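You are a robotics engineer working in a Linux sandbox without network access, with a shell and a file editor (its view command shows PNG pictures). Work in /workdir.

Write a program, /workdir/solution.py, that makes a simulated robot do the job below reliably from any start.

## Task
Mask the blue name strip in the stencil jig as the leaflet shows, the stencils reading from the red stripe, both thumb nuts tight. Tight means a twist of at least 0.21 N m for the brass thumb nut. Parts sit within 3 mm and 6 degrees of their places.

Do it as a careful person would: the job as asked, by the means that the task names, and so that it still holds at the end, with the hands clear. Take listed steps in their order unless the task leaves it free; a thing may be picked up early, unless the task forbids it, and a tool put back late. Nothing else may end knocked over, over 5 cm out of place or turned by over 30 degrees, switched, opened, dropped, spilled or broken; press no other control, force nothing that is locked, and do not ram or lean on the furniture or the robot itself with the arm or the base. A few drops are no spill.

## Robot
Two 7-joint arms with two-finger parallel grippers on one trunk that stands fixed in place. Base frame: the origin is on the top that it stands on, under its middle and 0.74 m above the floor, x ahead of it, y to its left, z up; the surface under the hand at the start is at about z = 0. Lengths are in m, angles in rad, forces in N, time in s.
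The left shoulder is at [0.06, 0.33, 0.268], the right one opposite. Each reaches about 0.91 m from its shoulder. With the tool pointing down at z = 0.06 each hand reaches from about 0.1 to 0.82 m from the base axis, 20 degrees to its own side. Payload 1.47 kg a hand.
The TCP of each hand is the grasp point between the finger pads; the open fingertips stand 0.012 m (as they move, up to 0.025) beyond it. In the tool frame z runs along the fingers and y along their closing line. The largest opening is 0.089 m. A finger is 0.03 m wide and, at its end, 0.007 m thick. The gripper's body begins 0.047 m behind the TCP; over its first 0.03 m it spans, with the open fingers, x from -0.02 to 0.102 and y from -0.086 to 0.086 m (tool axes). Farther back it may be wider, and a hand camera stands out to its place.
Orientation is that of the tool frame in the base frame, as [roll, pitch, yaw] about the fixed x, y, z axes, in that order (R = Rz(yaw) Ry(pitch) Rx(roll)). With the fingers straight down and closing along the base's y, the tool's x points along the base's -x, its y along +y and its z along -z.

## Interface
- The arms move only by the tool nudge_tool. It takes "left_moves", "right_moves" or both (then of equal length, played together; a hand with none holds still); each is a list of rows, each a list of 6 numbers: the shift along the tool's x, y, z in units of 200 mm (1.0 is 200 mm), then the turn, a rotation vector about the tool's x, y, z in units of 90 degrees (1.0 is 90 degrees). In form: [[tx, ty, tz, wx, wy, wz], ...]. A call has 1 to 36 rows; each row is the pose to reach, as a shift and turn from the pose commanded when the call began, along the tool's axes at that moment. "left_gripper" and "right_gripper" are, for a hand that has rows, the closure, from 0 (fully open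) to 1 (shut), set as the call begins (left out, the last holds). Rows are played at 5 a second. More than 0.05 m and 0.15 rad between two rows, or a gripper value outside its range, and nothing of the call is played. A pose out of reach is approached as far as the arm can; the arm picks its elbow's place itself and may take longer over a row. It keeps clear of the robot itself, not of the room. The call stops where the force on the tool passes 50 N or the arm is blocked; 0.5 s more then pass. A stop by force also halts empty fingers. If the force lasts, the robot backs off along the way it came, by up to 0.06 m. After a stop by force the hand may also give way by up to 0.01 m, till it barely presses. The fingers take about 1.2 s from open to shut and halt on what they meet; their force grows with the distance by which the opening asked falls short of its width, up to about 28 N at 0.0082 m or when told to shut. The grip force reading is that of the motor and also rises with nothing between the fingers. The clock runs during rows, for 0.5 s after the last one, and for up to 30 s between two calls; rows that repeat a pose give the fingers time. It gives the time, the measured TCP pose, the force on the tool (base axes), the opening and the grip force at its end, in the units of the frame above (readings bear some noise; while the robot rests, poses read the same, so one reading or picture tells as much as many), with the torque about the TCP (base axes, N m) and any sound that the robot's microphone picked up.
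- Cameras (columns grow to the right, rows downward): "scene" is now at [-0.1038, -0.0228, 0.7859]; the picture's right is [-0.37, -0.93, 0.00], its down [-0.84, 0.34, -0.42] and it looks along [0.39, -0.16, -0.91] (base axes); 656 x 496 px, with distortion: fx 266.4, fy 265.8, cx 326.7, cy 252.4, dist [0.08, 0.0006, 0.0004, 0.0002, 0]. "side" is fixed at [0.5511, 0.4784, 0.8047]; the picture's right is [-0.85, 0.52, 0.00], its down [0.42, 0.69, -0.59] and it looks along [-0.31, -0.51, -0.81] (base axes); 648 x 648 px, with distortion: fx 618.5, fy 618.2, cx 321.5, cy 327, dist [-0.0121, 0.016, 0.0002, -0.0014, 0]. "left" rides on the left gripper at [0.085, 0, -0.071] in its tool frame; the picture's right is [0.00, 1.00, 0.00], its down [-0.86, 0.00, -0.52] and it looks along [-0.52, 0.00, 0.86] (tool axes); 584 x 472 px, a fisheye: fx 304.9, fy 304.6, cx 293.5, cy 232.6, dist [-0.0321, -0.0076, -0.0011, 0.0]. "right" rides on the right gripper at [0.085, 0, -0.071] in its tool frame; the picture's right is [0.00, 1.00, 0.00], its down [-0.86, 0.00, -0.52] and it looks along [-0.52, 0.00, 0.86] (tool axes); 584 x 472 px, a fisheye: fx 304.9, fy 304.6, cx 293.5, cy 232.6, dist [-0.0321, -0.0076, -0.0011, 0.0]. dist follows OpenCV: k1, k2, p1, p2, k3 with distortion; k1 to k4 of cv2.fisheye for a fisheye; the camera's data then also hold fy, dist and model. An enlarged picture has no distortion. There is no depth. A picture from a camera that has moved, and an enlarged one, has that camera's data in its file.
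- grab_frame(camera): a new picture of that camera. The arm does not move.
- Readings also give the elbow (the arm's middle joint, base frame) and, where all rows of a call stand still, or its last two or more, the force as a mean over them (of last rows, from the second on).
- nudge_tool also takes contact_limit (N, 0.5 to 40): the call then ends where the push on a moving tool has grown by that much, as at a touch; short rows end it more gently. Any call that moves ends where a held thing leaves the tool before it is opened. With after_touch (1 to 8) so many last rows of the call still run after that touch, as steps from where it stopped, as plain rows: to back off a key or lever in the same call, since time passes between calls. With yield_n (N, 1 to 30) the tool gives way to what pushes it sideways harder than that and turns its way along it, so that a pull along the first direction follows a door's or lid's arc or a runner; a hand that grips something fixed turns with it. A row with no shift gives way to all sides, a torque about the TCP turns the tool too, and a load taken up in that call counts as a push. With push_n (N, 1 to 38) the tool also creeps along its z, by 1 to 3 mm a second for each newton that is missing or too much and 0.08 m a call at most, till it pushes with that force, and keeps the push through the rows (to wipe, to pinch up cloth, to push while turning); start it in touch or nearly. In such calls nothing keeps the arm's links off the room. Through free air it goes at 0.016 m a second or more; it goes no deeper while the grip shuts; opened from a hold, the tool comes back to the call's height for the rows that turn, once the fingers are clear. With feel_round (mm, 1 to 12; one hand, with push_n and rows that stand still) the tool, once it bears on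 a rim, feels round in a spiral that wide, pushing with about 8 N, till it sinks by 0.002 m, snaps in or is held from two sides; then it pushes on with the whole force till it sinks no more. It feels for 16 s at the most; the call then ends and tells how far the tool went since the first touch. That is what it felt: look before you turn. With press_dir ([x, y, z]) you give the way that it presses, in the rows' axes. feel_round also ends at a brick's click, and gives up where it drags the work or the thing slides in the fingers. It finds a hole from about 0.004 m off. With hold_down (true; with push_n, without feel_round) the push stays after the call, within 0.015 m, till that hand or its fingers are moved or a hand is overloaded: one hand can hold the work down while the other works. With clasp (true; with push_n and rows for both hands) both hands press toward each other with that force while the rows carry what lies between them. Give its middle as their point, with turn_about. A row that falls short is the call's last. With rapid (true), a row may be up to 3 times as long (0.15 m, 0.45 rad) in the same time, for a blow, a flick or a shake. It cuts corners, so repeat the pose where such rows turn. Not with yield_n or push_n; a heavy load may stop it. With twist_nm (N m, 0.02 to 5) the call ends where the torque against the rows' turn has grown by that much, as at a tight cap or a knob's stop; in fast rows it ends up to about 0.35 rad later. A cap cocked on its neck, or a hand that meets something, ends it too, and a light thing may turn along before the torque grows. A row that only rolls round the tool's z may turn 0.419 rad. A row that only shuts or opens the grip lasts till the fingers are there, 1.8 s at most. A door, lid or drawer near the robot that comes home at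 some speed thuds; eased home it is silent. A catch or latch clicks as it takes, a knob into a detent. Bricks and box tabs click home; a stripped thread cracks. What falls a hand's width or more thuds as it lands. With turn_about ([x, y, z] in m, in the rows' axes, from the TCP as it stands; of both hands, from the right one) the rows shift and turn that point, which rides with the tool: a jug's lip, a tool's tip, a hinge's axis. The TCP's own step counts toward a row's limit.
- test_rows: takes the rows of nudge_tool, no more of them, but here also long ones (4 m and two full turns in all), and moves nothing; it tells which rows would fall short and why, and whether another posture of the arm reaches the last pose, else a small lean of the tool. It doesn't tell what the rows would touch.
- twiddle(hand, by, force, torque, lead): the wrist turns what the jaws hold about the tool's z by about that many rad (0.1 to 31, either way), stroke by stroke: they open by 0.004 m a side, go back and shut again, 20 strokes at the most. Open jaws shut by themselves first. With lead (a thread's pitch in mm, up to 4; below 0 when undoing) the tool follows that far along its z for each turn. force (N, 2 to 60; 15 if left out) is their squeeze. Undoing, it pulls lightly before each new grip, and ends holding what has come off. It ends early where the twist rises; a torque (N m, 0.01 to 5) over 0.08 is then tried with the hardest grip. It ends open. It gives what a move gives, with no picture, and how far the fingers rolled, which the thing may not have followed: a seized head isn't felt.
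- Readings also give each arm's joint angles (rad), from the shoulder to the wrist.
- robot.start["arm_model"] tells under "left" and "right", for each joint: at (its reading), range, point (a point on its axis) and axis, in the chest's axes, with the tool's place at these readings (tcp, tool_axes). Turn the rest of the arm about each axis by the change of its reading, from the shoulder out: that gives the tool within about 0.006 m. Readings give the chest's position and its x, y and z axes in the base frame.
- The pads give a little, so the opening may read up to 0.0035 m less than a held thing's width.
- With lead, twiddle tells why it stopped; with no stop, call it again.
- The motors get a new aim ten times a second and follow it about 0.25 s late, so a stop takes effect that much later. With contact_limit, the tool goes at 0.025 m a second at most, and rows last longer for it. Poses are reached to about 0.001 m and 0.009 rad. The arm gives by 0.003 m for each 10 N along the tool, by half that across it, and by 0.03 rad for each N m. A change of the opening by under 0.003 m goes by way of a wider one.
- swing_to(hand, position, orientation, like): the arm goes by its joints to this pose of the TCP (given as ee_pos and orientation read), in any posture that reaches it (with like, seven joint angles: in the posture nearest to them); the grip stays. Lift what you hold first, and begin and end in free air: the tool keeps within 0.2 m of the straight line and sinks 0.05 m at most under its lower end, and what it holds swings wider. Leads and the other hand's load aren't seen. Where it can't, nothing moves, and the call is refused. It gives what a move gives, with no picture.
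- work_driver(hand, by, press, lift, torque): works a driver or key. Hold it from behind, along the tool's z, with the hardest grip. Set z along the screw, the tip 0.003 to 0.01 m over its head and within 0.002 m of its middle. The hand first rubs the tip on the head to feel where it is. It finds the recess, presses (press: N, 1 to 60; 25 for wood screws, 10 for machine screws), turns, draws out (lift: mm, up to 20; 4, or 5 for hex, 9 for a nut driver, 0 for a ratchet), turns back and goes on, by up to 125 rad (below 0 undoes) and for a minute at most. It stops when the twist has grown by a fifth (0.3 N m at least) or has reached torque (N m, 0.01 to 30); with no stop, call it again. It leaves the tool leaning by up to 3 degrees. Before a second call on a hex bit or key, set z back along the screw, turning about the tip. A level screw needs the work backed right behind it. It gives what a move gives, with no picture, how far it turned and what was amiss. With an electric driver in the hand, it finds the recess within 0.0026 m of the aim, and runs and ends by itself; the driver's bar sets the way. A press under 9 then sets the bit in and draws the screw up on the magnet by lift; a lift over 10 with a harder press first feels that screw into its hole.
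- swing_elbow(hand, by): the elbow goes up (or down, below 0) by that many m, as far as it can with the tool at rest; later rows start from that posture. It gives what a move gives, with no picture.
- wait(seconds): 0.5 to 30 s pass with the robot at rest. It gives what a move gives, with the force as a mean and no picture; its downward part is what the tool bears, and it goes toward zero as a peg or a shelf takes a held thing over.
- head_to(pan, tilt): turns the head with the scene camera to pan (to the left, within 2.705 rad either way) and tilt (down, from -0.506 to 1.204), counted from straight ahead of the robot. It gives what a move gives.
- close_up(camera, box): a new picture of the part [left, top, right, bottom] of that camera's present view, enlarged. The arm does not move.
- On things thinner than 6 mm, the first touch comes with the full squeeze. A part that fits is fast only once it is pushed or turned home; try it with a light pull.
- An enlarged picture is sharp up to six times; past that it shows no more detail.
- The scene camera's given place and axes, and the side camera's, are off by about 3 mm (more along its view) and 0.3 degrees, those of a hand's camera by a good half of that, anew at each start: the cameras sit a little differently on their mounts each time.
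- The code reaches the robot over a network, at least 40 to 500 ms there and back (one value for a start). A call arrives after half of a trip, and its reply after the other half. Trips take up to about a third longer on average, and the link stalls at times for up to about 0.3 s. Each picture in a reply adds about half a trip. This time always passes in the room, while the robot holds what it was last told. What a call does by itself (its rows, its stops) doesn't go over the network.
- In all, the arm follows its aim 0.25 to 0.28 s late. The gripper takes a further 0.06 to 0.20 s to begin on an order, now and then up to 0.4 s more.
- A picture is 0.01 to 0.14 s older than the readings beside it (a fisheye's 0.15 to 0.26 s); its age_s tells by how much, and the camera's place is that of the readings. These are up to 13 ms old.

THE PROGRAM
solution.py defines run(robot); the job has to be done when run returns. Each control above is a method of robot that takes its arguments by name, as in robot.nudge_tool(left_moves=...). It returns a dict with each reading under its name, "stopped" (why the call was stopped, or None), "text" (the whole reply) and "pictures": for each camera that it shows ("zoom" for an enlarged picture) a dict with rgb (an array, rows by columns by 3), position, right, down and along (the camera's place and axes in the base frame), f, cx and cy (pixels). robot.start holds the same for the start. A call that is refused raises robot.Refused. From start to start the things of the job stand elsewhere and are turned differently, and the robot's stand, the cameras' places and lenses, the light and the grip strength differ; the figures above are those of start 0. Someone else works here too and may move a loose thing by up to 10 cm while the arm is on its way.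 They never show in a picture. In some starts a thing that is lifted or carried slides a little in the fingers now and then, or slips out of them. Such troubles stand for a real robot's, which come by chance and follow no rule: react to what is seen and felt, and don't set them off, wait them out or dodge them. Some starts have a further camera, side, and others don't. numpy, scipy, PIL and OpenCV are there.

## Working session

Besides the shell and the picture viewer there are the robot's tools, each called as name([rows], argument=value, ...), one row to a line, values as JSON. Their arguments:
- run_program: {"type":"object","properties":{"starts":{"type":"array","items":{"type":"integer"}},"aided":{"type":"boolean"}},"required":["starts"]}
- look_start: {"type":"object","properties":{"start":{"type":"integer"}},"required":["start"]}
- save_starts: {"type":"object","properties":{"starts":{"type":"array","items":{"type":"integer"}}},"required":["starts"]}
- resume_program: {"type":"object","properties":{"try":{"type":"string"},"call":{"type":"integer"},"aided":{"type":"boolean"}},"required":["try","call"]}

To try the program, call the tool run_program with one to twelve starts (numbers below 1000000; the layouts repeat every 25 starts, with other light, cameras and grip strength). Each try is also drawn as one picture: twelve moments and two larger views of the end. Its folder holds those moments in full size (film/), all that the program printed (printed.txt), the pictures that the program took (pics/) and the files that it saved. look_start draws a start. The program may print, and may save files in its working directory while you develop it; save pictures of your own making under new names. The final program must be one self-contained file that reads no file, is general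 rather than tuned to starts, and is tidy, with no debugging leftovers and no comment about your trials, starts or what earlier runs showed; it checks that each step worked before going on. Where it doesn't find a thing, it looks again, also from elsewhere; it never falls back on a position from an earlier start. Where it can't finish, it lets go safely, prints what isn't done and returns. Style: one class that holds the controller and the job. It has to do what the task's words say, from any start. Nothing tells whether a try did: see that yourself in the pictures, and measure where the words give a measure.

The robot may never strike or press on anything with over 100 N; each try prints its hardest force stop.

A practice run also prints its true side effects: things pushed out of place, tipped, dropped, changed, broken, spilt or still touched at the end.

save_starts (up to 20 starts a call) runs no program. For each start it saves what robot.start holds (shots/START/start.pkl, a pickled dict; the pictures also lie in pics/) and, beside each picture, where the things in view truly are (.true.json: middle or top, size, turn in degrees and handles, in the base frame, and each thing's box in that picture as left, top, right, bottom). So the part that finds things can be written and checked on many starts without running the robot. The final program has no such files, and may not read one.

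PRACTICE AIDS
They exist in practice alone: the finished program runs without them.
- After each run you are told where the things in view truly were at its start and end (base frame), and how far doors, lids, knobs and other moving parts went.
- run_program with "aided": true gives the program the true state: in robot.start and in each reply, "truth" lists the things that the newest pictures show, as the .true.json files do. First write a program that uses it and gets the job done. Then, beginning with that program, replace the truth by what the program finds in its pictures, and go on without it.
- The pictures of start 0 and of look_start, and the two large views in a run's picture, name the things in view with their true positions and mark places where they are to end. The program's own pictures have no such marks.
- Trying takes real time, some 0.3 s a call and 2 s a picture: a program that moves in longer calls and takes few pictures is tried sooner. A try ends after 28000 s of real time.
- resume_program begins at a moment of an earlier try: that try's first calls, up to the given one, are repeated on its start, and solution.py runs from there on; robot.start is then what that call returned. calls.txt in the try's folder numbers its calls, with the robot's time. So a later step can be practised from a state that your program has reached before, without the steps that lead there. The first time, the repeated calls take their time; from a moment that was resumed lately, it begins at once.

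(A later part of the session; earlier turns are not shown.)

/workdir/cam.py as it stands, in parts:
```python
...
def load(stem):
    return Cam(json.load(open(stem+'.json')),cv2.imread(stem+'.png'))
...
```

```bash
cd /workdir; cat runs/025_start23/log.txt | cut -c1-220; echo; cat runs/025_start23/calls.txt | head -30 | cut -c1-250; for s in 0 19; do echo "== $s"; cat runs/025_start$s/log.txt | cut -c1-170; done
```

```text
  #1 STOP swing_to stopped (right hand): the force on the tool passed its limit at 50 N (the readings are from after the stop); t
#1 t4 travel FAILED
  #2 STOP swing_to stopped (right hand): the force on the tool passed its limit at 50 N (the readings are from after the stop); t
#2 t5 travel FAILED
  #3 STOP swing_to stopped (right hand): the force on the tool passed its limit at 63 N (the readings are from after the stop); t
#3 t7 travel FAILED
  #4 STOP swing_to stopped (right hand): the force on the tool passed its limit at 56 N (the readings are from after the stop); t
#4 t8 travel FAILED
  #5 STOP swing_to stopped (right hand): the force on the tool passed its limit at 50 N (the readings are from after the stop); t
#5 t9 travel FAILED
  REFUSED head_to no such method
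Traceback (most recent call last):
  File "solution.py", line 1484, in run
    try: main(J)
         ~~~~^^^
  File "solution.py", line 1480, in main
    def main(J): J.run()
                 ~~~~~^^
  File "solution.py", line 1405, in run
    if self.find_jig() and self.calibrate():
       ~~~~~~~~~~~~~^^
  File "solution.py", line 952, in find_jig
    self.state = self.robot.head_to(pan=pan, tilt=1.1)
                 ~~~~~~~~~~~~~~~~~~^^^^^^^^^^^^^^^^^^^
  File "solution.py", line 1425, in f
    try: x=getattr(s.r,n)(**k)
           ~~~~~~~~~~~~~~^^^^^
Refused: no such method


1 4.2 s swing_to
2 5.4 s swing_to
3 6.8 s swing_to
4 8.0 s swing_to
5 9.3 s swing_to
6 12.6 s swing_to
7 15.8 s swing_to
== 0
#26 t48 calibrate True [ 321.6 -159.3] -1.9 [array([ 0.5, -0.8, -1.8, -1.2,  1.1,  1.3]), array([ 1.5, -0.1, -1.5, -1.9,  3.5, -0.1])]
#37 t52 scan right known 8 doubtful []
#42 t68 scan right known 10 doubtful []
#42 t68 survey strip:0.85/1.00 zero:0.90/0.89 one:0.94/0.94 zero:0.91/0.88 star:0.91/0.70 arrow:0.85/0.89 letter:0.86/0.74 nut:0.89/0.95 frame:0.86/0.64 nut:0.77/0.83
#42 t68 plan strip left direct 0.67 [ 201.3 -159.2   18.6]
#48 t86 seen strip 0.82 0.99 err [-0.5 -0.1 -0.4] blue tilt 0/0
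#48 t86 plan strip left direct 0.08 [ 201.5 -160.1   18.6]
#52 t93 shows strip 0.79 [ 0.5 -0.3 -0.4  0.5]
#55 t100 lifted [0.0, -0.4, -0.7] 27.0
#59 t104 held 0.87 n1 [ 0.1 -0.1 -0.5] [-0.4  4.4  1.3] err [0.  0.2 0.3] blue tilt 0/0 w 0.0442
#61 t109 lowered 0.6 [ 0.3  0.1 -0.1] [-20.   0.   4.]
#65 t114 shows strip 0.78 [-0.2  1.1  0.3 -2.6]
#65 t114 attempt strip ok
#65 t114 plan arrow right direct 0.81 [319.3 231.   17. ]
#73 t134 seen arrow 0.95 0.88 err [-0.6 -0.  -0.2] arrow tilt 10/11
#73 t134 plan arrow right direct 0.22 [318.4 231.   14.8]
#77 t141 shows arrow 0.91 [-0.4 -0.   0.2 -1.5]
#80 t148 lifted [-0.2, -0.2, -0.6] 27.3
#84 t154 held 0.88 n1 [0.1 0.9 0.6] [-3.7 -5.6 -0.4] err [ 1.   0.1 -0.7] arrow tilt 0/1 w 0.0529
#86 t159 lowered 0.2 [-1.3 -1.   1.1] [-5. -1.  1.]
#90 t164 shows arrow 0.94 [-0.1 -0.6  0.3 -1.4]
#90 t164 attempt arrow ok
#90 t164 plan one right direct 0.68 [432.1 218.8  18.6]
#93 t169 seen one 0.96 0.94 err [ 1.1  0.9 -0.1] one tilt 11/11
#93 t169 plan one left direct 0.73 [434.1 219.9  14.9]
#99 t184 seen one 0.96 0.95 err [ 0.6  0.4 -0. ] one tilt 10/11
#99 t184 plan one left direct 0.3 [433.6 219.4  15. ]
#103 t190 shows one 0.94 [ 0.4  0.1 -0.1 -0.4]
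#106 t197 lifted [-0.2, -0.4, -0.4] 26.8
#110 t204 held 0.88 n1 [-0.9  0.   1. ] [-2.4 -6.6  0.2] err [-0.7  0.6 -0.7] one tilt 0/1 w 0.0533
#112 t209 lowered 0.1 [-0.1  0.6  1.3] [5. 4. 2.]
#116 t214 shows one 0.92 [ 0.6 -0.5  0.6 -0.5]
#116 t214 attempt one ok
#116 t214 plan zero left direct 0.45 [404.2 108.5  21.4]
#119 t220 seen zero 0.96 0.87 err [-0.4 -0.1  0.2] zero tilt 1/0
#119 t220 plan zero left direct 0.21 [404.6 107.9  19.2]
#123 t226 shows zero 0.94 [-0.1 -0.  -0.1  0.3]
#126 t233 lifted [-0.4, 0.1, 0.7] 27.7
#130 t239 held 0.86 n1 [-0.2  0.1  0.4] [-3.4 -3.1  0.1] err [-0.3  0.7 -0.2] zero tilt 0/1 w 0.053
#132 t244 lowered -0.4 [ 0.  -0.1 -0.1] [ 6. -1. -1.]
#136 t248 shows zero 0.94 [ 0.4 -1.   0.4  0.9]
#136 t248 attempt zero ok
#136 t248 plan zero right direct 1.25 [182.3  87.5  20.4]
#145 t271 seen zero 0.95 0.87 err [0.2 0.1 0.3] zero tilt 1/0
#145 t271 plan zero right direct 0.67 [182.2  87.1  19.3]
#149 t277 shows zero 0.89 [-0.2 -0.2 -0.  -0.2]
#152 t284 lifted [-0.4, 0.3, -0.2] 28.0
#156 t289 held 0.87 n1 [-0.8  0.8  0.5] [-3.6 -3.3  4.1] err [ 0.3 -0.2 -0.2] zero tilt 0/0 w 0.0532
#158 t295 lowered 2.0 [0.3 0.  0.1] [3. 1. 4.]
#160 t296 held 0.87 n1 [-0.  0.  0.] [ 0.7 -0.   0.3] err [ 0.3 -0.4 -0.7] zero tilt 0/1 w 0.0532
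#162 t301 lowered 3.3 [ 1.  -1.5 -0.4] [ 1. -3. -2.]
#164 t302 held 0.87 n1 [ 0.  0. -0.] [-1.4 -0.6 -0.4] err [ 0.6 -0.1 -0.8] zero tilt 0/1 w 0.0532
#166 t307 lowered 4.4 [ 3.7 -0.6 -1.1] [ -3. -12.   2.]
#168 t308 held 0.87 n1 [ 0.  0. -0.] [ 0.3  0.7 -0.2] err [ 0.3 -0.2 -0.6] zero tilt 0/1 w 0.0532
#170 t314 lowered 0.0 [-0.2 -0.5 -0.3] [-3. -3.  1.]
#174 t318 shows zero 0.89 [ 0.5  0.6  0.2 -0.8]
#174 t318 attempt zero ok
#174 t318 plan letter right DETOUR 2.4 [109.  220.4  11.8]
#177 t325 seen letter 0.94 0.96 err [-0.1 -1.2  1.4] letter tilt 0/0
#177 t325 plan letter right DETOUR 1.88 [107.9 218.8  11.4]
#181 t332 shows letter 0.03 [ 0.5 -1.  -0.  22.8]
#183 t336 grasp FAILED
#183 t336 attempt letter [[0.108, 0.219, 0.011]]
#191 t352 scan left known 10 doubtful []
#191 t352 survey star:0.91/0.70 nut:0.89/0.95 frame:0.86/0.64 nut:0.77/0.83 letter:0.86/0.79
#191 t352 plan letter right DETOUR 2.82 [ 34.9 199.   12.4]
#199 t372 seen letter 0.95 0.79 err [ 1.1 -0.   1. ] letter tilt 1/0
#199 t372 plan letter right DETOUR 2.38 [ 36.1 199.   11. ]
#203 t379 shows letter 0.93 [-0.4  0.2 -0.5  0.3]
#206 t386 lifted [0.2, 0.2, 0.1] 27.4
#210 t393 held 0.86 n1 [-0.5  0.8  0.7] [-3.  19.5  3.1] err [-0.3  0.7 -0.2] letter tilt 1/1 w 0.0393
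#212 t400 lowered 0.3 [-0.7  0.1 -0.4] [0. 5. 4.]
#216 t404 attempt letter ok
#219 t409 shows arrow 0.90 [ 0.2 -0.5  0.6  0.4]
#220 t409 shows one 0.94 [ 0.8 -0.5  0.5 -1.4]
#221 t409 shows zero 0.95 [ 0.5 -0.7  0.1 -1.1]
#222 t409 shows zero 0.90 [ 0.2  0.7  0.5 -0.8]
#222 t409 review None
#222 t409 plan letter left direct 1.09 [322.1 142.1  20. ]
#229 t426 seen letter 0.96 0.89 err [-0.6  0.   0.6] letter tilt 1/0
#229 t426 plan letter left direct 0.56 [321.4 141.   19.6]
#233 t432 shows letter 0.94 [ 0.2  0.2 -0.3  0.5]
#236 t438 lifted [0.0, -0.3, -0.8] 27.6
#240 t445 held 0.87 n1 [-0.8  0.1  1.1] [ 0.3 -2.1  0.9] err [-0.4  0.9 -0.3] letter tilt 0/1 w 0.0532
#242 t451 arrived short [-0.  0.  5.  0.  1.  1.] ['head pan, tilt: [-0.384, 1.134]']
#242 t451 lowered -0.3 [0.1 0.8 4.4] [6. 3. 1.]
#244 t454 arrived short [ 0. -0. -4.  0. -0.  0.] ['head pan, tilt: [-0.384, 1.134]']
#246 t456 shows letter 0.93 [ 0.6 -0.4  0.5  0.6]
#246 t456 attempt letter ok
#246 t456 plan star left direct 1.5 [ 422.4 -127.7   19.5]
#249 t462 seen star 0.96 0.92 err [-0.1  0.1  0.6] star tilt 1/0
#249 t462 plan star left direct 1.05 [ 422.9 -127.9   19.6]
#253 t468 shows star 0.93 [-0.2 -0.1 -0.2 -0.5]
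#256 t475 lifted [-0.3, -0.7, -0.1] 27.5
#260 t480 held 0.90 n1 [-0.6  0.1  0.9] [-1.7  5.1  3.2] err [-0.4 -0.7 -0.4] star tilt 0/1 w 0.0533
#262 t486 lowered -0.4 [-0.4 -0.4  0.4] [ 1. -6.  0.]
#266 t491 shows star 0.88 [-0.  -0.8  0.3  1.3]
#266 t491 attempt star ok
#269 t494 shows arrow 0.87 [ 0.9 -1.3  0.1  1.8]
#270 t494 shows one 0.51 [ 0.  -1.3  0.1  1.1]
#271 t494 shows zero 0.93 [ 1.2 -1.4  0.   1.3]
#272 t494 shows zero 0.93 [-0.6  1.4  0.2  0.8]
#273 t494 shows letter 0.89 [ 0.9 -0.4  0.2  1.2]
#274 t494 shows star 0.87 [ 0.4 -1.3  0.3  1.4]
#274 t494 review None
#274 t494 plan frame right direct 0.71 [ 261.  -530.8   19.9]
#281 t512 seen frame 0.83 0.60 err [ 0.6  0.1 -0.7] black tilt 14/14
#281 t512 plan frame right direct 0.44 [ 262.6 -530.9   18.3]
#285 t518 shows frame 0.74 [ 0.  -0.3  0.2  0.5]
#288 t525 lifted [0.3, -0.8, -1.1] 27.8
#292 t530 held 0.83 n1 [0.2 0.5 0. ] [-2.2 -1.1  6.9] err [-0.   1.1 -0.6] black tilt 0/1 w 0.0801
#294 t535 lowered -0.2 [ 0.3 -0.5 -0.6] [18.  0.  0.]
#298 t540 shows frame 0.71 [0.6 0.4 0.  4.2]
#298 t540 attempt frame ok
#298 t540 plan nut left direct 0.8 [  75.6 -157.2    8.6]
#305 t556 seen nut 0.73 0.90 err [-0.7  0.  -0.4] brass tilt 1/0
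#305 t556 plan nut left direct 0.14 [  75.3 -158.     8.6]
#309 t563 shows nut 0.69 [-0.2  0.2 -0.5 -8.5]
#312 t570 lifted [-0.1, 0.3, 0.0] 27.7
#316 t574 held 0.76 n18 [0.1 0.5 0. ] [-12.   -5.8  -7.2] err [-0.7 -0.4  0.1] brass tilt 1/1 w 0.029
#318 t580 lowered 0.4 [0.4 0.1 0.6] [ 1. -4.  2.]
#319 t645 twiddle 3.0 [ 0.4 -0.1  0. ] [ 2.  0. -3.]
#320 t707 twiddle 0.0 [-0.3  0.3  0.9] [ 0. -2.  1.]
  #321 STOP twiddle the twist at the wrist rose to the torque asked for
#321 t741 twiddle -0.9 [0.  0.6 1.2] [ 2. -3.  0.]
#330 t754 wrench [0, 0.39, 0.29, 0.28, 0.1, 0.05, 0.45]
#334 t759 shows nut 0.66 [ -0.7  -0.2  -0.7 152.1]
#334 t759 attempt nut ok
#334 t759 plan nut right direct 2.71 [ 318.3 -360.6   17.9]
#341 t773 seen nut 0.91 0.96 err [ 0.6  0.2 -0.4] brass tilt 1/0
#341 t773 plan nut right direct 2.26 [ 319.6 -359.8   17.6]
#345 t779 shows nut 0.64 [ 0.6  0.3  0.5 -2. ]
#348 t785 lifted [0.3, -0.8, -0.2] 28.0
#352 t791 held 0.78 n18 [ 0.2  0.6 -0.1] [ 15.5 -29.7   7.5] err [ 0.1 -0.6  0.5] brass tilt 2/1 w 0.0289
#354 t796 lowered 2.2 [ 0.6 -2.8 -0.9] [-9.  3.  3.]
  #355 STOP nudge_tool stopped in row 2 (right hand): it sank and bears again, or is held from two sides; the commanded pose is now t
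#355 t806 felt 0.7 [-0.0009, -0.0011, -0.0001]
#356 t870 twiddle 3.8 [-0.2  0.1  0. ] [-4. -2. -1.]
#357 t933 twiddle 0.6 [-0.9  0.  -0.2] [-4.  0. -3.]
  #358 STOP twiddle the twist at the wrist rose to the torque asked for
#358 t966 twiddle 0.1 [ 0.2 -0.5 -0.8] [2. 1. 0.]
#368 t979 wrench [0, 0.34, 0.34, 0.3, 0.27, 0.13, 0.2, 0.42]
#372 t983 shows nut 0.62 [   0.8   -0.7   -0.6 -139.4]
#372 t983 attempt nut ok
== 19
#27 t49 calibrate True [ 372.5 -109.6] -0.6 [array([1.9, 0.3, 1.4, 0.1, 0.3, 0.5]), array([-1.3,  1. ,  2. ,  2.2,  0.1, -0.7])]
#38 t53 scan left known 8 doubtful []
#45 t74 scan right known 10 doubtful []
#45 t74 survey strip:0.78/1.00 zero:0.83/0.90 zero:0.85/0.93 one:0.87/0.90 letter:0.89/0.88 star:0.86/0.93 arrow:0.87/0.90 nut:0.87/0.95 frame:0.83/0.64 nut:0.84/0.93
#45 t74 plan strip left direct 0.68 [ 252.3 -109.    18.6]
#52 t93 seen strip 0.85 0.98 err [ 0.4  0.7 -0.7] blue tilt 0/0
#52 t93 plan strip left direct 0.11 [ 252.4 -109.3   18.3]
#56 t100 shows strip 0.83 [-0.2  0.2 -0.2 -0.2]
#59 t107 lifted [-0.3, -0.1, -0.6] 27.6
#63 t111 held 0.89 n1 [ 0.7 -0.5 -0.6] [-0.6 -0.4  3.5] err [0.2 0.2 0.6] blue tilt 0/0 w 0.0439
#65 t116 lowered 0.4 [ 0.4 -0.1  2.3] [24.  3.  1.]
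#69 t121 shows strip 0.81 [-0.7  0.1  0.4 -0.2]
#69 t121 attempt strip ok
#69 t121 plan arrow left direct 0.45 [515.8 196.8  19.3]
#72 t125 seen arrow 0.94 0.77 err [-0.1  0.2  0.3] arrow tilt 1/0
#72 t125 plan arrow left direct 0.29 [515.9 196.2  19.3]
#76 t131 shows arrow 0.95 [-0.2 -0.1 -0.   0.6]
#79 t138 lifted [-0.3, -0.6, 1.0] 28.3
#83 t144 held 0.87 n1 [-0.7 -0.2  0.9] [-2.6 -7.1  0.5] err [ 0.2 -0.9 -0.6] arrow tilt 0/1 w 0.0532
#85 t150 lowered -0.4 [ 0.7 -0.1  1.4] [-4. -2.  1.]
#89 t154 shows arrow 0.93 [-0.6  0.3  0.5  0.2]
#89 t154 attempt arrow ok
#89 t154 plan one right direct 1.27 [186.9 190.1  17.4]
#98 t176 seen one 0.95 0.76 err [-0.5  0.1 -0.4] one tilt 11/11
#98 t176 plan one right direct 0.56 [185.5 190.1  14.6]
#102 t182 shows one 0.95 [-0.1 -0.  -0.2 -1.4]
#105 t189 lifted [-0.2, 0.7, 0.5] 27.7
#109 t196 held 0.87 n1 [-0.4  0.4  0.6] [-3.4 -3.9 -0.9] err [ 0.6  0.  -0.3] one tilt 0/1 w 0.0532
#111 t201 lowered -0.3 [0.5 0.9 1.1] [-3. -3. -1.]
#115 t206 shows one 0.90 [-0.2  1.1  0.2 -1.8]
#115 t206 attempt one ok
#115 t206 plan zero right direct 0.25 [484.3 114.9  20.4]
#118 t209 seen zero 0.96 0.90 err [ 0.9 -0.1  0.5] zero tilt 1/0
#118 t209 plan zero right direct 0.14 [485.9 113.9  19.5]
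#122 t215 shows zero 0.93 [-0.  -0.1 -0.1 -0.9]
#125 t222 lifted [1.1, 0.7, -0.7] 27.8
#129 t227 held 0.88 n1 [-0.7  0.4  1. ] [-0.8 -5.1  0.3] err [ 0.5  0.1 -0.2] zero tilt 0/1 w 0.0533
#131 t233 lowered -0.2 [ 0.2 -0.2  0.7] [-7. -1.  2.]
#135 t237 shows zero 0.89 [-0.4  1.5  0.1  0.4]
#135 t237 attempt zero ok
#135 t237 plan zero right DETOUR 1.15 [278.3 276.7  18.4]
#138 t242 seen zero 0.88 0.87 err [-0.   0.8  0.1] zero tilt 10/11
#138 t242 plan zero right DETOUR 0.98 [278.  278.8  15.1]
#142 t249 shows zero 0.90 [-0.1  0.2  0.  -0.2]
#145 t256 lifted [0.3, -0.5, 0.0] 27.2
#148 t261 held 0.83 n1 [-0.9  0.3  0.6] [  5.1 -10.1   3.7] err [0.1 0.1 0.3] zero tilt 1/1 w 0.0391
#150 t268 lowered 0.3 [-0.2  0.   0.7] [-4. -2.  0.]
#154 t272 attempt zero ok
#154 t272 plan zero right direct 0.41 [313.2 190.1  19.5]
#157 t277 seen zero 0.96 0.88 err [0.7 0.4 0.3] zero tilt 1/0
#157 t277 plan zero right direct 0.15 [313.7 190.4  19.3]
#161 t283 shows zero 0.91 [-0.3  0.2 -0.2  0.6]
#164 t290 lifted [-0.1, 0.2, -0.7] 27.4
#168 t294 held 0.87 n1 [-1.   0.4  0.8] [-4.7  0.3  2.8] err [ 1.1  0.3 -0.5] zero tilt 0/1 w 0.0532
#170 t299 lowered -0.2 [-0.6  0.   1.6] [-3. -3.  3.]
#174 t304 shows zero 0.92 [-0.2  0.8  0.4  1.2]
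#174 t304 attempt zero ok
#174 t304 plan letter right direct 0.56 [469.3  33.1  21.3]
#177 t308 seen letter 0.94 0.70 err [ 0.2 -0.5  0.2] letter tilt 1/0
#177 t308 plan letter right direct 0.51 [470.2  31.5  19.2]
#181 t314 shows letter 0.94 [ 0.1  0.3  0.1 -0.9]
#184 t322 lifted [0.2, -0.4, -0.9] 27.4
#188 t326 held 0.91 n1 [-0.6  0.4  0.3] [-5.2  0.4  2.6] err [ 0.3  1.1 -0.6] letter tilt 0/1 w 0.053
#190 t332 lowered 0.1 [-0.7 -0.4  0.6] [-1. -3.  0.]
#194 t336 shows letter 0.95 [ 0.4  0.7  0.3 -2.4]
#194 t336 attempt letter ok
#194 t336 plan star left direct 0.62 [414.6 249.3  18.2]
#200 t351 seen star 0.95 0.83 err [ 0.1  0.8 -0.1] star tilt 11/11
#200 t351 plan star left direct 0.2 [415.1 250.8  14.9]
#204 t357 shows star 0.92 [-0.   0.1 -0.1 -0.8]
#207 t365 lifted [0.9, -0.8, -0.4] 27.9
#211 t370 held 0.92 n1 [ 0.7 -0.2  0.7] [-0.9  3.7  2.3] err [ 0.2  1.  -0.2] star tilt 0/0 w 0.0531
#213 t375 lowered -0.1 [-0.1 -0.2  0.8] [ 3.  2. -2.]
#217 t379 shows star 0.91 [ 0.5  0.2  0.3 -0.6]
#217 t379 attempt star ok
#220 t383 shows arrow 0.86 [-0.5  0.8  0.6  0.8]
#221 t383 shows one 0.89 [-0.6  0.5  0.5 -0.3]
#222 t383 shows zero 0.91 [-0.7  0.8  0.4  1.6]
#223 t383 shows zero 0.93 [-0.6  0.3  0.4  3.7]
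#224 t383 shows letter 0.93 [-0.3  0.9  0.5 -2.9]
#225 t383 shows star 0.88 [-0.   0.2  0.4 -0.3]
#225 t383 review None
#225 t383 plan frame right direct 0.48 [ 391.9 -425.1   22.8]
#233 t402 seen frame 0.82 0.59 err [ 0.6  0.3 -0.7] black tilt 0/0
#233 t402 plan frame right direct 0.12 [ 392.6 -424.7   21.3]
#237 t408 shows frame 0.82 [ 0.2 -0.3  0.4  1.1]
#240 t415 lifted [0.2, -0.3, -2.2] 27.3
#244 t420 held 0.83 n1 [0.2 0.1 3.6] [ 2.4 32.1  3.4] err [ 0.7  1.4 -0.2] black tilt 2/2 w 0.0799
#246 t425 lowered -0.4 [ 0.1 -0.4 -0.2] [-2.  4.  1.]
#250 t430 shows frame 0.73 [ 0.3 -0.1 -0.1  6.5]
#250 t430 attempt frame ok
#250 t430 plan nut right direct 0.16 [ 507.5 -203.5   17.7]
#253 t434 seen nut 0.89 0.96 err [ 0.9 -0.  -0.4] brass tilt 1/0
#253 t434 plan nut right direct 0.13 [ 508.9 -202.    17.6]
#257 t441 shows nut 0.71 [0.1 0.2 0.5 0.2]
#260 t448 lifted [0.2, 0.1, -1.4] 27.4
#264 t453 held 0.74 n18 [-1.1  0.2 -0. ] [  7.4 -48.2  -0.4] err [ 0.3 -0.4 -0.2] brass tilt 3/1 w 0.0286
#266 t458 lowered 1.5 [-1.5 -0.4 -0.3] [2. 3. 1.]
  #267 STOP nudge_tool stopped in row 2 (right hand): it sank and bears again, or is held from two sides; the commanded pose is now t
#267 t466 felt -0.5 [-0.0006, -0.001, -0.0002]
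#268 t529 twiddle 3.0 [ 0.5  0.1 -0.2] [-1. -2.  1.]
#269 t590 twiddle -0.3 [ 0.1 -0.5 -0.1] [2. 1. 2.]
  #270 STOP twiddle the twist at the wrist rose to the torque asked for
#270 t625 twiddle -1.9 [-0.5  0.1 -0.7] [-2. -1. -3.]
#284 t641 wrench [0, 0.35, 0.33, 0.17, 0.09, -0.01, 0.36, 0.22, 0.17, 0.09, 0.0, 0.42]
#288 t646 shows nut 0.71 [  0.6  -1.    0.2 163.8]
#288 t646 attempt nut ok
#288 t646 plan nut left direct 1.44 [ 238.2 -268.6   17.5]
#298 t666 seen nut 0.90 0.95 err [ 0.2  0.3 -0.4] brass tilt 1/0
#298 t666 plan nut left direct 0.94 [ 238.2 -269.7   17.6]
#302 t672 shows nut 0.68 [  -0.1    0.3    0.5 -112.8]
#305 t679 lifted [0.0, 0.5, -0.5] 28.3
#309 t685 held 0.79 n18 [-0.3 -0.4 -0. ] [22.3 -8.6  4.3] err [0.7 0.2 0.7] brass tilt 1/0 w 0.0286
#311 t690 lowered 0.4 [-0.1 -0.1  0.7] [-1. -8.  1.]
#312 t755 twiddle 4.8 [0.1 0.  0.5] [0. 4. 3.]
#313 t817 twiddle 1.7 [-0.1 -1.  -0.2] [-1. -3. -1.]
  #314 STOP twiddle the twist at the wrist rose to the torque asked for
#314 t852 twiddle 1.8 [-0.3  0.  -0.8] [-2.  0. -1.]
#334 t874 wrench [0, 0.39, 0.26, 0.16, 0.06, 0.15, 0.32, 0.22, 0.14, 0.06, 0.3, 0.33, 0.25, 0.13, 0.05, 0.24, 0.26, 0.22]
#338 t878 shows nut 0.72 [ -0.1   0.3   0.4 150.9]
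#338 t878 attempt nut ok
```

```bash
cd /workdir; for s in 1 2 4 6 9; do echo "== $s"; grep -E "calibrate|survey|FAILED|wrench|DETOUR|REFUSED|arrived|SOUND|review \[|attempt .*\[|put_back|felt" runs/025_start$s/log.txt | cut -c1-190;  grep shows runs/025_start$s/log.txt | awk '{print $5,$4}' | sort -n | head -4 | tr '\n' ';'; echo; done
```

```text
== 1
#27 t50 calibrate True [372.7 -10. ] 1.1 [array([-0.6, -0.4, -1.4, -0.6,  0.6, -2.4]), array([-0.3,  2.3, -2.1, -0.3, -0.6,  2.4])]
#45 t77 survey strip:0.77/0.94 letter:0.86/0.87 one:0.88/0.94 zero:0.86/0.91 arrow:0.85/0.93 star:0.87/0.89 zero:0.90/0.75 nut:0.88/0.96 nut:0.77/0.93 frame:0.89/0.57
#142 t248 plan zero right DETOUR 2.51 [191.8 304.3  17.7]
#146 t256 plan zero right DETOUR 1.73 [191.9 305.5  15.7]
#297 t648 wrench [0, 0.36, 0.26, 0.23, 0.11, 0.05, 0.35, 0.22, 0.18, 0.09, 0.18, 0.33, 0.25, 0.16, 0.07, 0.3, 0.27, 0.27]
#345 t877 wrench [0, 0.38, 0.28, 0.23, 0.12, 0.16, 0.32, 0.24, 0.16, 0.14, 0.16, 0.31, 0.25, 0.16, 0.1, 0.23, 0.27, 0.22]
0.60 nut;0.65 nut;0.68 frame;0.74 frame;
== 2
#29 t48 calibrate True [ 371.8 -109.5] 1.0 [array([ 1.4, -0.3,  0.7,  0.5, -0.5,  0.6]), array([ 0.9,  1.4,  0.1,  0.8,  0. , -1. ])]
#45 t66 survey strip:0.88/0.90 arrow:0.95/0.92 zero:0.92/0.90 zero:0.92/0.91 one:0.86/0.94 letter:0.81/0.86 star:0.93/0.89 frame:0.76/0.62 nut:0.87/0.90 nut:0.74/0.94
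#204 t350 arrived short [-1.  0.  5. -2.  1.  1.] []
#206 t353 arrived short [ 2.  0. -4. -2. -1.  2.] []
#261 t444 felt 0.5 [-0.0004, -0.0024, -0.0025]
#273 t608 wrench [0, 0.39, 0.32, 0.17, 0.13, 0.05, 0.4]
#277 t612 plan nut left DETOUR 2.03 [ 153.  -250.8    8.7]
#287 t634 plan nut left DETOUR 1.44 [ 153.5 -250.     8.5]
#327 t859 wrench [0, 0.4]
0.66 nut;0.69 frame;0.69 frame;0.71 nut;
== 4
#15 t27 calibrate True [ 321.6 -558.8] 2.6 [array([0., 0., 0., 0., 0., 0.]), array([-0.6, -0.4,  2.8, -0.2, -0.8, -0.2])]
#31 t47 survey strip:0.60/0.60 zero:0.88/0.88 letter:0.92/0.92 zero:0.86/0.90 one:0.89/0.87 arrow:0.89/0.90 star:0.95/0.89 nut:0.83/0.95 frame:0.87/0.64 nut:0.77/0.89
#51 t84 plan arrow right DETOUR 2.89 [  25.3 -448.4   13.7]
#54 t89 plan arrow right DETOUR 2.69 [  23.4 -449.8   10.3]
#90 t154 plan one left DETOUR 1.41 [ 175.8 -217.8   19.8]
#97 t171 plan one left DETOUR 1.36 [ 179.  -217.7   17.8]
#250 t442 arrived short [-2.  4.  2.  2. -0.  0.] []
#268 t475 felt 0.6 [0.0002, -0.0009, -0.0026]
#275 t633 wrench [0, 0.41]
#302 t823 wrench [0, 0.44]
0.55 strip;0.66 nut;0.72 nut;0.74 frame;
== 6
#27 t47 calibrate True [321.6 -59.8] 1.6 [array([ 0.9, -0.3, -1.2, -2.1,  2.2, -1.2]), array([ 2.9, -0.8,  0.2,  1.6,  3.1,  2.5])]
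#45 t70 survey strip:0.91/0.78 zero:0.96/0.88 letter:0.89/0.88 one:0.82/0.93 zero:0.83/0.82 arrow:0.85/0.95 star:0.95/0.85 nut:0.82/0.86 frame:0.88/0.63 nut:0.82/0.92
#131 t212 plan zero left DETOUR 2.04 [210.4 271.4  21.9]
#141 t234 plan zero right DETOUR 2.09 [209.3 272.1  19.1]
#145 t245 plan zero right DETOUR 1.48 [210.6 270.1  20. ]
#151 t254 grasp FAILED
#151 t254 attempt zero [[0.211, 0.27, 0.02]]
#158 t268 survey letter:0.89/0.88 star:0.95/0.85 nut:0.82/0.86 frame:0.88/0.63 nut:0.82/0.92 zero:0.95/0.84
  #278 SOUND thud
#278 t456 travel FAILED
#278 t456 bring FAILED
#278 t456 attempt nut [[0.326, 0.08, 0.0]]
#285 t464 survey nut:0.82/0.86 nut:0.81/0.89
#296 t482 lift FAILED
#296 t482 attempt nut [[0.453, -0.264, 0.0]]
#300 t486 survey nut:0.82/0.86 nut:0.77/0.86
#342 t699 wrench [0, 0.37, 0.22, 0.19, 0.08, -0.02, 0.34, 0.25, 0.18, 0.05, 0.06, 0.24, 0.28, 0.17, 0.05, 0.1, 0.33, 0.16]
#346 t702 plan nut left DETOUR 3.14 [ 140.4 -147.    14.5]
#354 t721 plan nut left DETOUR 2.45 [ 141.3 -147.6   14.4]
#362 t736 lift FAILED
#362 t736 attempt nut [[0.135, -0.148, 0.0]]
#363 t736 travel FAILED
#371 t751 survey nut:0.81/0.94
#371 t751 plan nut left DETOUR 3.93 [ 144.7 -114.3   14.4]
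#378 t768 plan nut left DETOUR 3.25 [ 143.9 -113.9   14.2]
#437 t1005 wrench [0, 0.35, 0.25, 0.16, 0.09, 0.09, 0.38, 0.24, 0.15, 0.06, 0.22, 0.32, 0.17, 0.09, -0.01, 0.25, 0.3, 0.22]
0.00 zero;0.61 nut;0.62 nut;0.64 nut;
== 9
#27 t44 calibrate True [322.3  40.7] -1.3 [array([-2. , -1.2,  0.9,  0.5,  1.2,  1.1]), array([ 0.8,  0. ,  0.7,  2.4,  1.4, -0.2])]
#73 t100 survey strip:0.80/1.00 zero:0.87/0.89 letter:0.86/0.87 zero:0.89/0.78 arrow:0.95/0.87 nut:0.87/0.94 nut:0.88/0.96 None:0.79/0.94 frame:0.88/0.65 star:0.92/0.70
#114 t175 travel FAILED
#114 t175 bring FAILED
#114 t175 attempt arrow [[0.322, 0.14, 0.0]]
#118 t178 survey zero:0.87/0.89 letter:0.86/0.87 zero:0.89/0.78 nut:0.87/0.94 nut:0.88/0.96 None:0.79/0.94 frame:0.88/0.65 star:0.92/0.70 arrow:0.94/0.93
#118 t178 plan arrow right DETOUR 1.62 [327.9 197.7  40. ]
#121 t184 plan arrow right DETOUR 1.47 [327.3 198.5  38.4]
#157 t240 plan None left DETOUR 2.11 [444.1 430.1  16.6]
#163 t254 plan one left DETOUR 1.83 [444.6 430.4  17.6]
#347 t548 lift FAILED
#347 t548 attempt nut [[0.455, -0.073, 0.0]]
#348 t549 travel FAILED
#352 t552 survey nut:0.87/0.94 nut:0.86/0.89
#391 t757 wrench [0, 0.35, 0.27, 0.19, 0.07, 0.08, 0.34, 0.18, 0.1, 0.06, 0.09, 0.15, 0.23, 0.16, 0.04, 0.19, 0.32, 0.23]
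#395 t761 plan nut left DETOUR 2.33 [ 86.3 -52.    8.7]
#403 t780 plan nut left DETOUR 1.69 [ 87.6 -52.1   8.5]
#442 t1022 wrench [0, 0.42]
0.53 arrow;0.63 nut;0.65 nut;0.66 nut;
```

```bash
cd /workdir; cat mock.py; ls shots/23 shots/23/pics; python - <<'E'
import pickle,numpy as np
for s in range(25):
    D=pickle.load(open(f'shots/{s}/start.pkl','rb'))
    print(s, np.round(D['left_ee_pos'],2), np.round(D['left_orientation'],1), np.round(D['right_ee_pos'],2), np.round(D['right_orientation'],1), list(D['pictures']), 'head pan, tilt' in D)
E
```

```text
import pickle,numpy as np,sys,glob,json
from scipy.spatial.transform import Rotation as Rot
def build(parts=None):
    src=''.join(open(f).read() for f in sorted(glob.glob('/workdir/src/[a-y]_*.py')))
    g={}; exec(compile(src,'sol','exec'),g); open('/workdir/v/sol.py','w').write(src); return g
class Refused(Exception): pass
class Mock:
    Refused=Refused
    def __init__(s,n): s.start=pickle.load(open(f'/workdir/shots/{n%25}/start.pkl','rb'))
shots/23:
pics
start.pkl

shots/23/pics:
000_left.json
000_left.png
000_left.true.json
000_right.json
000_right.png
000_right.true.json
000_scene.json
000_scene.png
000_scene.true.json
000_side.json
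000_side.png
000_side.true.json
0 [0.39 0.07 0.34] [3.1 0.  3.1] [ 0.39 -0.25  0.34] [-3.1  0.  -3.1] ['scene', 'right', 'left', 'side'] True
1 [0.41 0.35 0.29] [ 3.1  0.  -3.1] [ 0.39 -0.04  0.31] [-3.1  0.  -3.1] ['scene', 'right', 'left', 'side'] True
2 [0.34 0.2  0.36] [3.1 0.  3.1] [ 0.43 -0.16  0.29] [-3.1  0.  -3.1] ['scene', 'right', 'left', 'side'] False
3 [0.42 0.33 0.3 ] [-3.1  0.  -3.1] [ 0.48 -0.12  0.27] [ 3.1  0.  -3.1] ['scene', 'right', 'left', 'side'] False
4 [ 0.38 -0.08  0.32] [ 3.1  0.  -3.1] [ 0.07 -0.73  0.31] [-3.1  0.   3.1] ['scene', 'right', 'left', 'side'] False
5 [0.38 0.08 0.33] [-3.1  0.   3.1] [ 0.38 -0.27  0.32] [-3.1  0.  -3.1] ['scene', 'right', 'left', 'side'] False
6 [0.39 0.25 0.32] [ 3.1  0.  -3.1] [ 0.46 -0.06  0.26] [ 3.1  0.  -3.1] ['scene', 'right', 'left', 'side'] False
7 [0.4  0.22 0.31] [ 3.1  0.  -3.1] [ 0.36 -0.16  0.35] [3.1 0.  3.1] ['scene', 'right', 'left', 'side'] False
8 [0.35 0.17 0.34] [3.1 0.  3.1] [ 0.36 -0.15  0.34] [-3.1  0.  -3.1] ['scene', 'right', 'left', 'side'] True
9 [0.35 0.53 0.25] [-3.1  0.   3.1] [0.46 0.04 0.27] [3.1 0.  3.1] ['scene', 'right', 'left', 'side'] False
10 [0.44 0.28 0.26] [3.1 0.  3.1] [ 0.37 -0.13  0.3 ] [3.1 0.  3.1] ['scene', 'right', 'left', 'side'] False
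11 [0.35 0.39 0.33] [-3.1  0.   3.1] [ 0.46 -0.03  0.28] [ 3.1  0.  -3.1] ['scene', 'right', 'left', 'side'] False
12 [0.41 0.48 0.28] [-3.1  0.  -3.1] [0.46 0.01 0.35] [3.1 0.  3.1] ['scene', 'right', 'left', 'side'] False
13 [0.33 0.21 0.35] [3.1 0.  3.1] [ 0.43 -0.17  0.26] [-3.1  0.  -3.1] ['scene', 'right', 'left', 'side'] False
14 [0.42 0.2  0.26] [-3.1  0.  -3.1] [ 0.44 -0.14  0.28] [3.1 0.  3.1] ['scene', 'right', 'left', 'side'] False
15 [0.43 0.18 0.29] [ 3.1  0.  -3.1] [ 0.42 -0.2   0.32] [-3.1  0.   3.1] ['scene', 'right', 'left', 'side'] False
16 [0.33 0.32 0.36] [-3.1  0.  -3.1] [ 0.46 -0.01  0.26] [ 3.1  0.  -3.1] ['scene', 'right', 'left', 'side'] False
17 [ 0.39 -0.04  0.29] [-3.1  0.  -3.1] [ 0.07 -0.73  0.33] [-3.1  0.  -3.1] ['scene', 'right', 'left', 'side'] False
18 [0.36 0.4  0.35] [3.1 0.  3.1] [0.46 0.03 0.34] [3.1 0.  3.1] ['scene', 'right', 'left', 'side'] False
19 [0.37 0.14 0.33] [-3.1  0.   3.1] [ 0.37 -0.13  0.31] [-3.1  0.   3.1] ['scene', 'right', 'left', 'side'] True
20 [0.45 0.1  0.27] [3.1 0.  3.1] [ 0.43 -0.27  0.32] [ 3.1  0.  -3.1] ['scene', 'right', 'left', 'side'] False
21 [0.43 0.18 0.27] [-3.1  0.   3.1] [ 0.37 -0.12  0.3 ] [ 3.1  0.  -3.1] ['scene', 'right', 'left', 'side'] False
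22 [0.42 0.49 0.32] [ 3.1  0.  -3.1] [0.46 0.01 0.32] [ 3.1  0.  -3.1] ['scene', 'right', 'left', 'side'] False
23 [0.38 0.26 0.34] [3.1 0.  3.1] [ 0.66 -0.33  0.22] [-3.1  0.   3.1] ['scene', 'right', 'left', 'side'] False
24 [0.48 0.1  0.31] [ 3.1  0.  -3.1] [ 0.39 -0.24  0.29] [-3.1  0.   3.1] ['scene', 'right', 'left', 'side'] False
```

```bash
cd /workdir; python - <<'E'
from PIL import Image
ims=[Image.open(f'shots/23/pics/000_{c}.png').convert('RGB') for c in ('scene','side','right')]
W=sum(i.width for i in ims); H=max(i.height for i in ims)
m=Image.new('RGB',(W,H)); x=0
for i in ims: m.paste(i,(x,0)); x+=i.width
m.save('v/m.png')
E
python - <<'E'
import pickle,numpy as np
D=pickle.load(open('/workdir/shots/23/start.pkl','rb'))
print(D['right_joint angles'],D['left_joint angles'],D['right_elbow'])
print(D['text'][:1500] if 'text' in D else '')
E
cat runs/025_start23/printed.txt | tail -5; ls runs/025_start23 runs/025_start23/film
```

```text
[-0.695, 0.707, 1.021, 1.408, -0.602, 1.358, -2.8] [1.388, -0.822, -0.752, 2.15, -0.527, 1.646, -2.365] [0.2501, -0.4321, 0.4743]
time_s: 0.0
left_ee_pos: [0.3823, 0.2606, 0.341]
left_orientation: [3.141, 0.0, 3.141]
left_force: [-0.2, 0.1, -1.1]
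left_ft_torque: [0.02, -0.01, -0.01]
left_grip_width: 0.0888
left_grip_force: 0.1
left_joint angles: [1.388, -0.822, -0.752, 2.15, -0.527, 1.646, -2.365]
left_elbow: [0.0636, 0.5226, 0.4945]
right_ee_pos: [0.665, -0.33, 0.216]
right_orientation: [-3.142, 0.0, 3.142]
right_force: [1.0, 0.3, 0.2]
right_ft_torque: [-0.04, 0.02, 0.01]
right_grip_width: 0.0888
right_grip_force: 0.0
right_joint angles: [-0.695, 0.707, 1.021, 1.408, -0.602, 1.358, -2.8]
right_elbow: [0.2501, -0.4321, 0.4743]
chest position: [-0.0001, 0.0001, 0.268]
chest axes: [[1.0, 0.0, 0.0], [0.0, 1.0, 0.0], [0.0, 0.0, 1.0]]
Refused: no such method

seated 0 t 16 calls 8
runs/025_start23:
calls.txt
data.pkl
film
film.png
log.txt
pics
printed.txt
solution.py

runs/025_start23/film:
00_0s.png
01_0s.png
02_5s.png
03_5s.png
04_5s.png
05_5s.png
06_13s.png
07_13s.png
08_13s.png
09_13s.png
10_16s.png
11_16s.png
```

View /workdir/v/m.png

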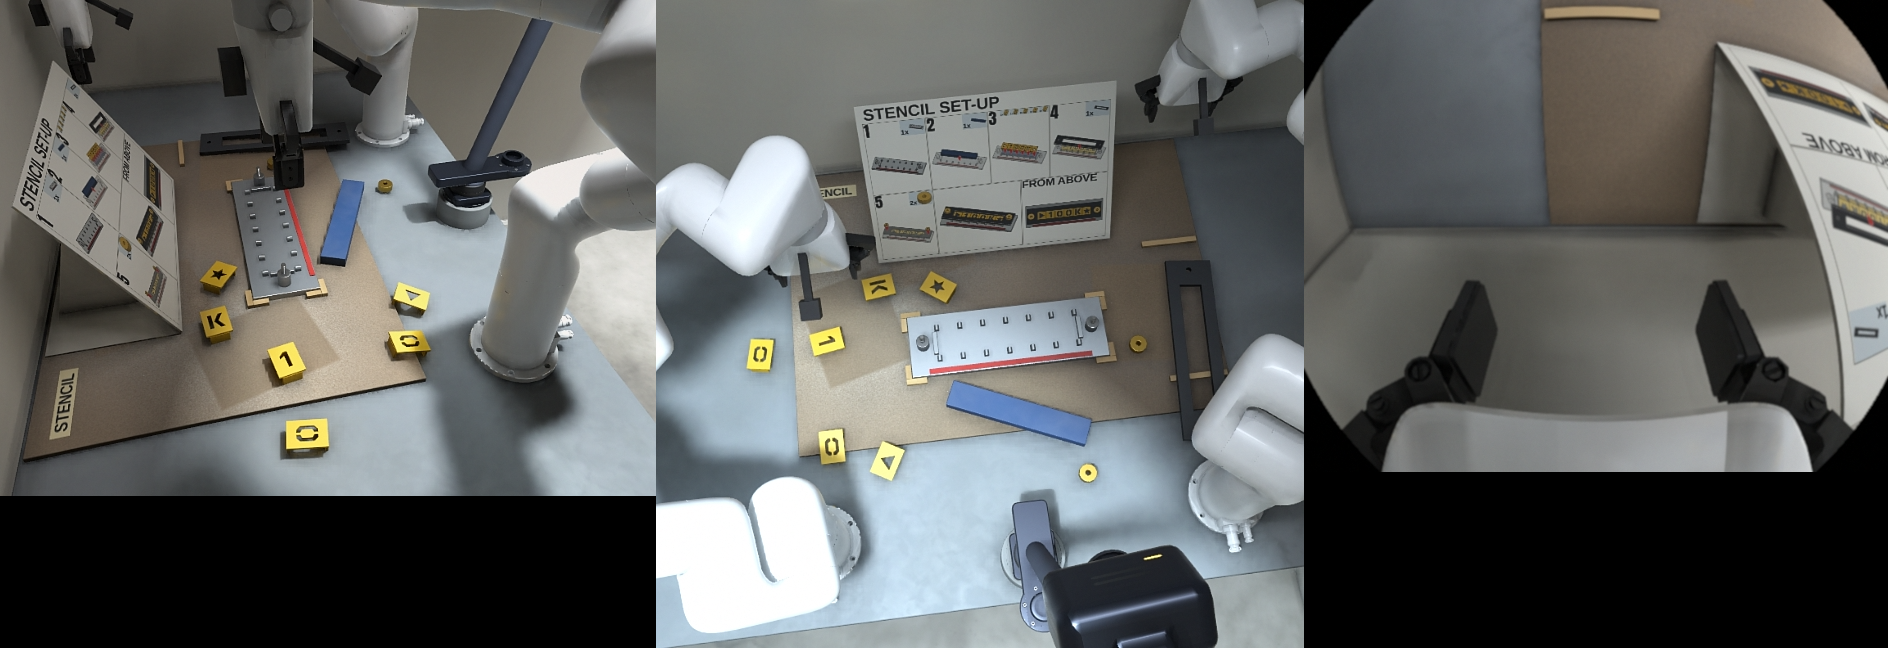

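save_starts(starts=[48,73,98,123,29,42,54,67,34,37,1001,2002,3003,40005,50010,60012,700014,800016,900020,999024])

```text
shots/48: start.pkl, pics/000_scene.true.json, pics/000_right.true.json, pics/000_left.true.json, pics/000_side.true.json
shots/73: start.pkl, pics/000_scene.true.json, pics/000_right.true.json, pics/000_left.true.json, pics/000_side.true.json
shots/98: start.pkl, pics/000_scene.true.json, pics/000_right.true.json, pics/000_left.true.json, pics/000_side.true.json
shots/123: start.pkl, pics/000_scene.true.json, pics/000_right.true.json, pics/000_left.true.json, pics/000_side.true.json
shots/29: start.pkl, pics/000_scene.true.json, pics/000_right.true.json, pics/000_left.true.json, pics/000_side.true.json
shots/42: start.pkl, pics/000_scene.true.json, pics/000_right.true.json, pics/000_left.true.json, pics/000_side.true.json
shots/54: start.pkl, pics/000_scene.true.json, pics/000_right.true.json, pics/000_left.true.json, pics/000_side.true.json
shots/67: start.pkl, pics/000_scene.true.json, pics/000_right.true.json, pics/000_left.true.json, pics/000_side.true.json
shots/34: start.pkl, pics/000_scene.true.json, pics/000_right.true.json, pics/000_left.true.json, pics/000_side.true.json
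shots/37: start.pkl, pics/000_scene.true.json, pics/000_right.true.json, pics/000_left.true.json, pics/000_side.true.json
shots/1001: start.pkl, pics/000_scene.true.json, pics/000_right.true.json, pics/000_left.true.json, pics/000_side.true.json
shots/2002: start.pkl, pics/000_scene.true.json, pics/000_right.true.json, pics/000_left.true.json, pics/000_side.true.json
shots/3003: start.pkl, pics/000_scene.true.json, pics/000_right.true.json, pics/000_left.true.json, pics/000_side.true.json
shots/40005: start.pkl, pics/000_scene.true.json, pics/000_right.true.json, pics/000_left.true.json, pics/000_side.true.json
shots/50010: start.pkl, pics/000_scene.true.json, pics/000_right.true.json, pics/000_left.true.json, pics/000_side.true.json
shots/60012: start.pkl, pics/000_scene.true.json, pics/000_right.true.json, pics/000_left.true.json, pics/000_side.true.json
shots/700014: start.pkl, pics/000_scene.true.json, pics/000_right.true.json, pics/000_left.true.json, pics/000_side.true.json
shots/800016: start.pkl, pics/000_scene.true.json, pics/000_right.true.json, pics/000_left.true.json, pics/000_side.true.json
shots/900020: start.pkl, pics/000_scene.true.json, pics/000_right.true.json, pics/000_left.true.json, pics/000_side.true.json
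shots/999024: start.pkl, pics/000_scene.true.json, pics/000_right.true.json, pics/000_left.true.json, pics/000_side.true.json
```

```bash
cd /workdir; grep -h STOP runs/025_start*/log.txt | sed 's/#[0-9]* //' | sed 's/row [0-9]*//' | sort | uniq -c | sort -rn | cut -c1-190; sed -n '/#27[0-9] /,/#30[0-9] /p' runs/025_start6/log.txt | cut -c1-200 | head -30; df -h /workdir | tail -1; nproc
```

```text
     14   STOP twiddle the twist at the wrist rose to the torque asked for
      4   STOP nudge_tool stopped in  (right hand): it sank and bears again, or is held from two sides; the commanded pose is now t
      3   STOP swing_to stopped (right hand): the held thing left the tool; the commanded pose is now the measured one
      3   STOP swing_to stopped (right hand): the force on the tool passed its limit at 50 N (the readings are from after the stop); t
      1   STOP swing_to stopped (right hand): the force on the tool passed its limit at 63 N (the readings are from after the stop); t
      1   STOP swing_to stopped (right hand): the force on the tool passed its limit at 56 N (the readings are from after the stop); t
      1   STOP swing_to stopped (left hand): the held thing left the tool; the commanded pose is now the measured one
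      1   STOP nudge_tool stopped in  (right hand): the held thing left the tool; the commanded pose is now the measured one
#273 t446 shows nut 0.72 [-0.7 -0.  -0.  -4.7]
#276 t452 lifted [-0.4, 0.9, -1.5] 27.1
  #278 STOP swing_to stopped (right hand): the held thing left the tool; the commanded pose is now the measured one
  #278 SOUND thud
#278 t456 travel FAILED
#278 t456 bring FAILED
#278 t456 attempt nut [[0.326, 0.08, 0.0]]
#281 t459 scan right known 9 doubtful []
#285 t464 scan right known 10 doubtful []
#285 t464 survey nut:0.82/0.86 nut:0.81/0.89
#285 t464 plan nut right direct 0.28 [ 450.8 -264.4   17.7]
#288 t469 seen nut 0.68 0.84 err [-1.5 -0.9 -0.4] brass tilt 1/0
#288 t469 plan nut right direct 0.13 [ 450.5 -263.9   17.6]
#292 t475 shows nut 0.69 [  0.5  -0.2  -0.9 -18.3]
#295 t481 lifted [0.3, 0.4, -0.2] 1.2
  #296 STOP nudge_tool stopped in row 3 (right hand): the held thing left the tool; the commanded pose is now the measured one
#296 t482 lift FAILED
#296 t482 attempt nut [[0.453, -0.264, 0.0]]
#300 t486 scan right known 10 doubtful []
/dev/vda        252G  2.4G   79G   3% /
2
```

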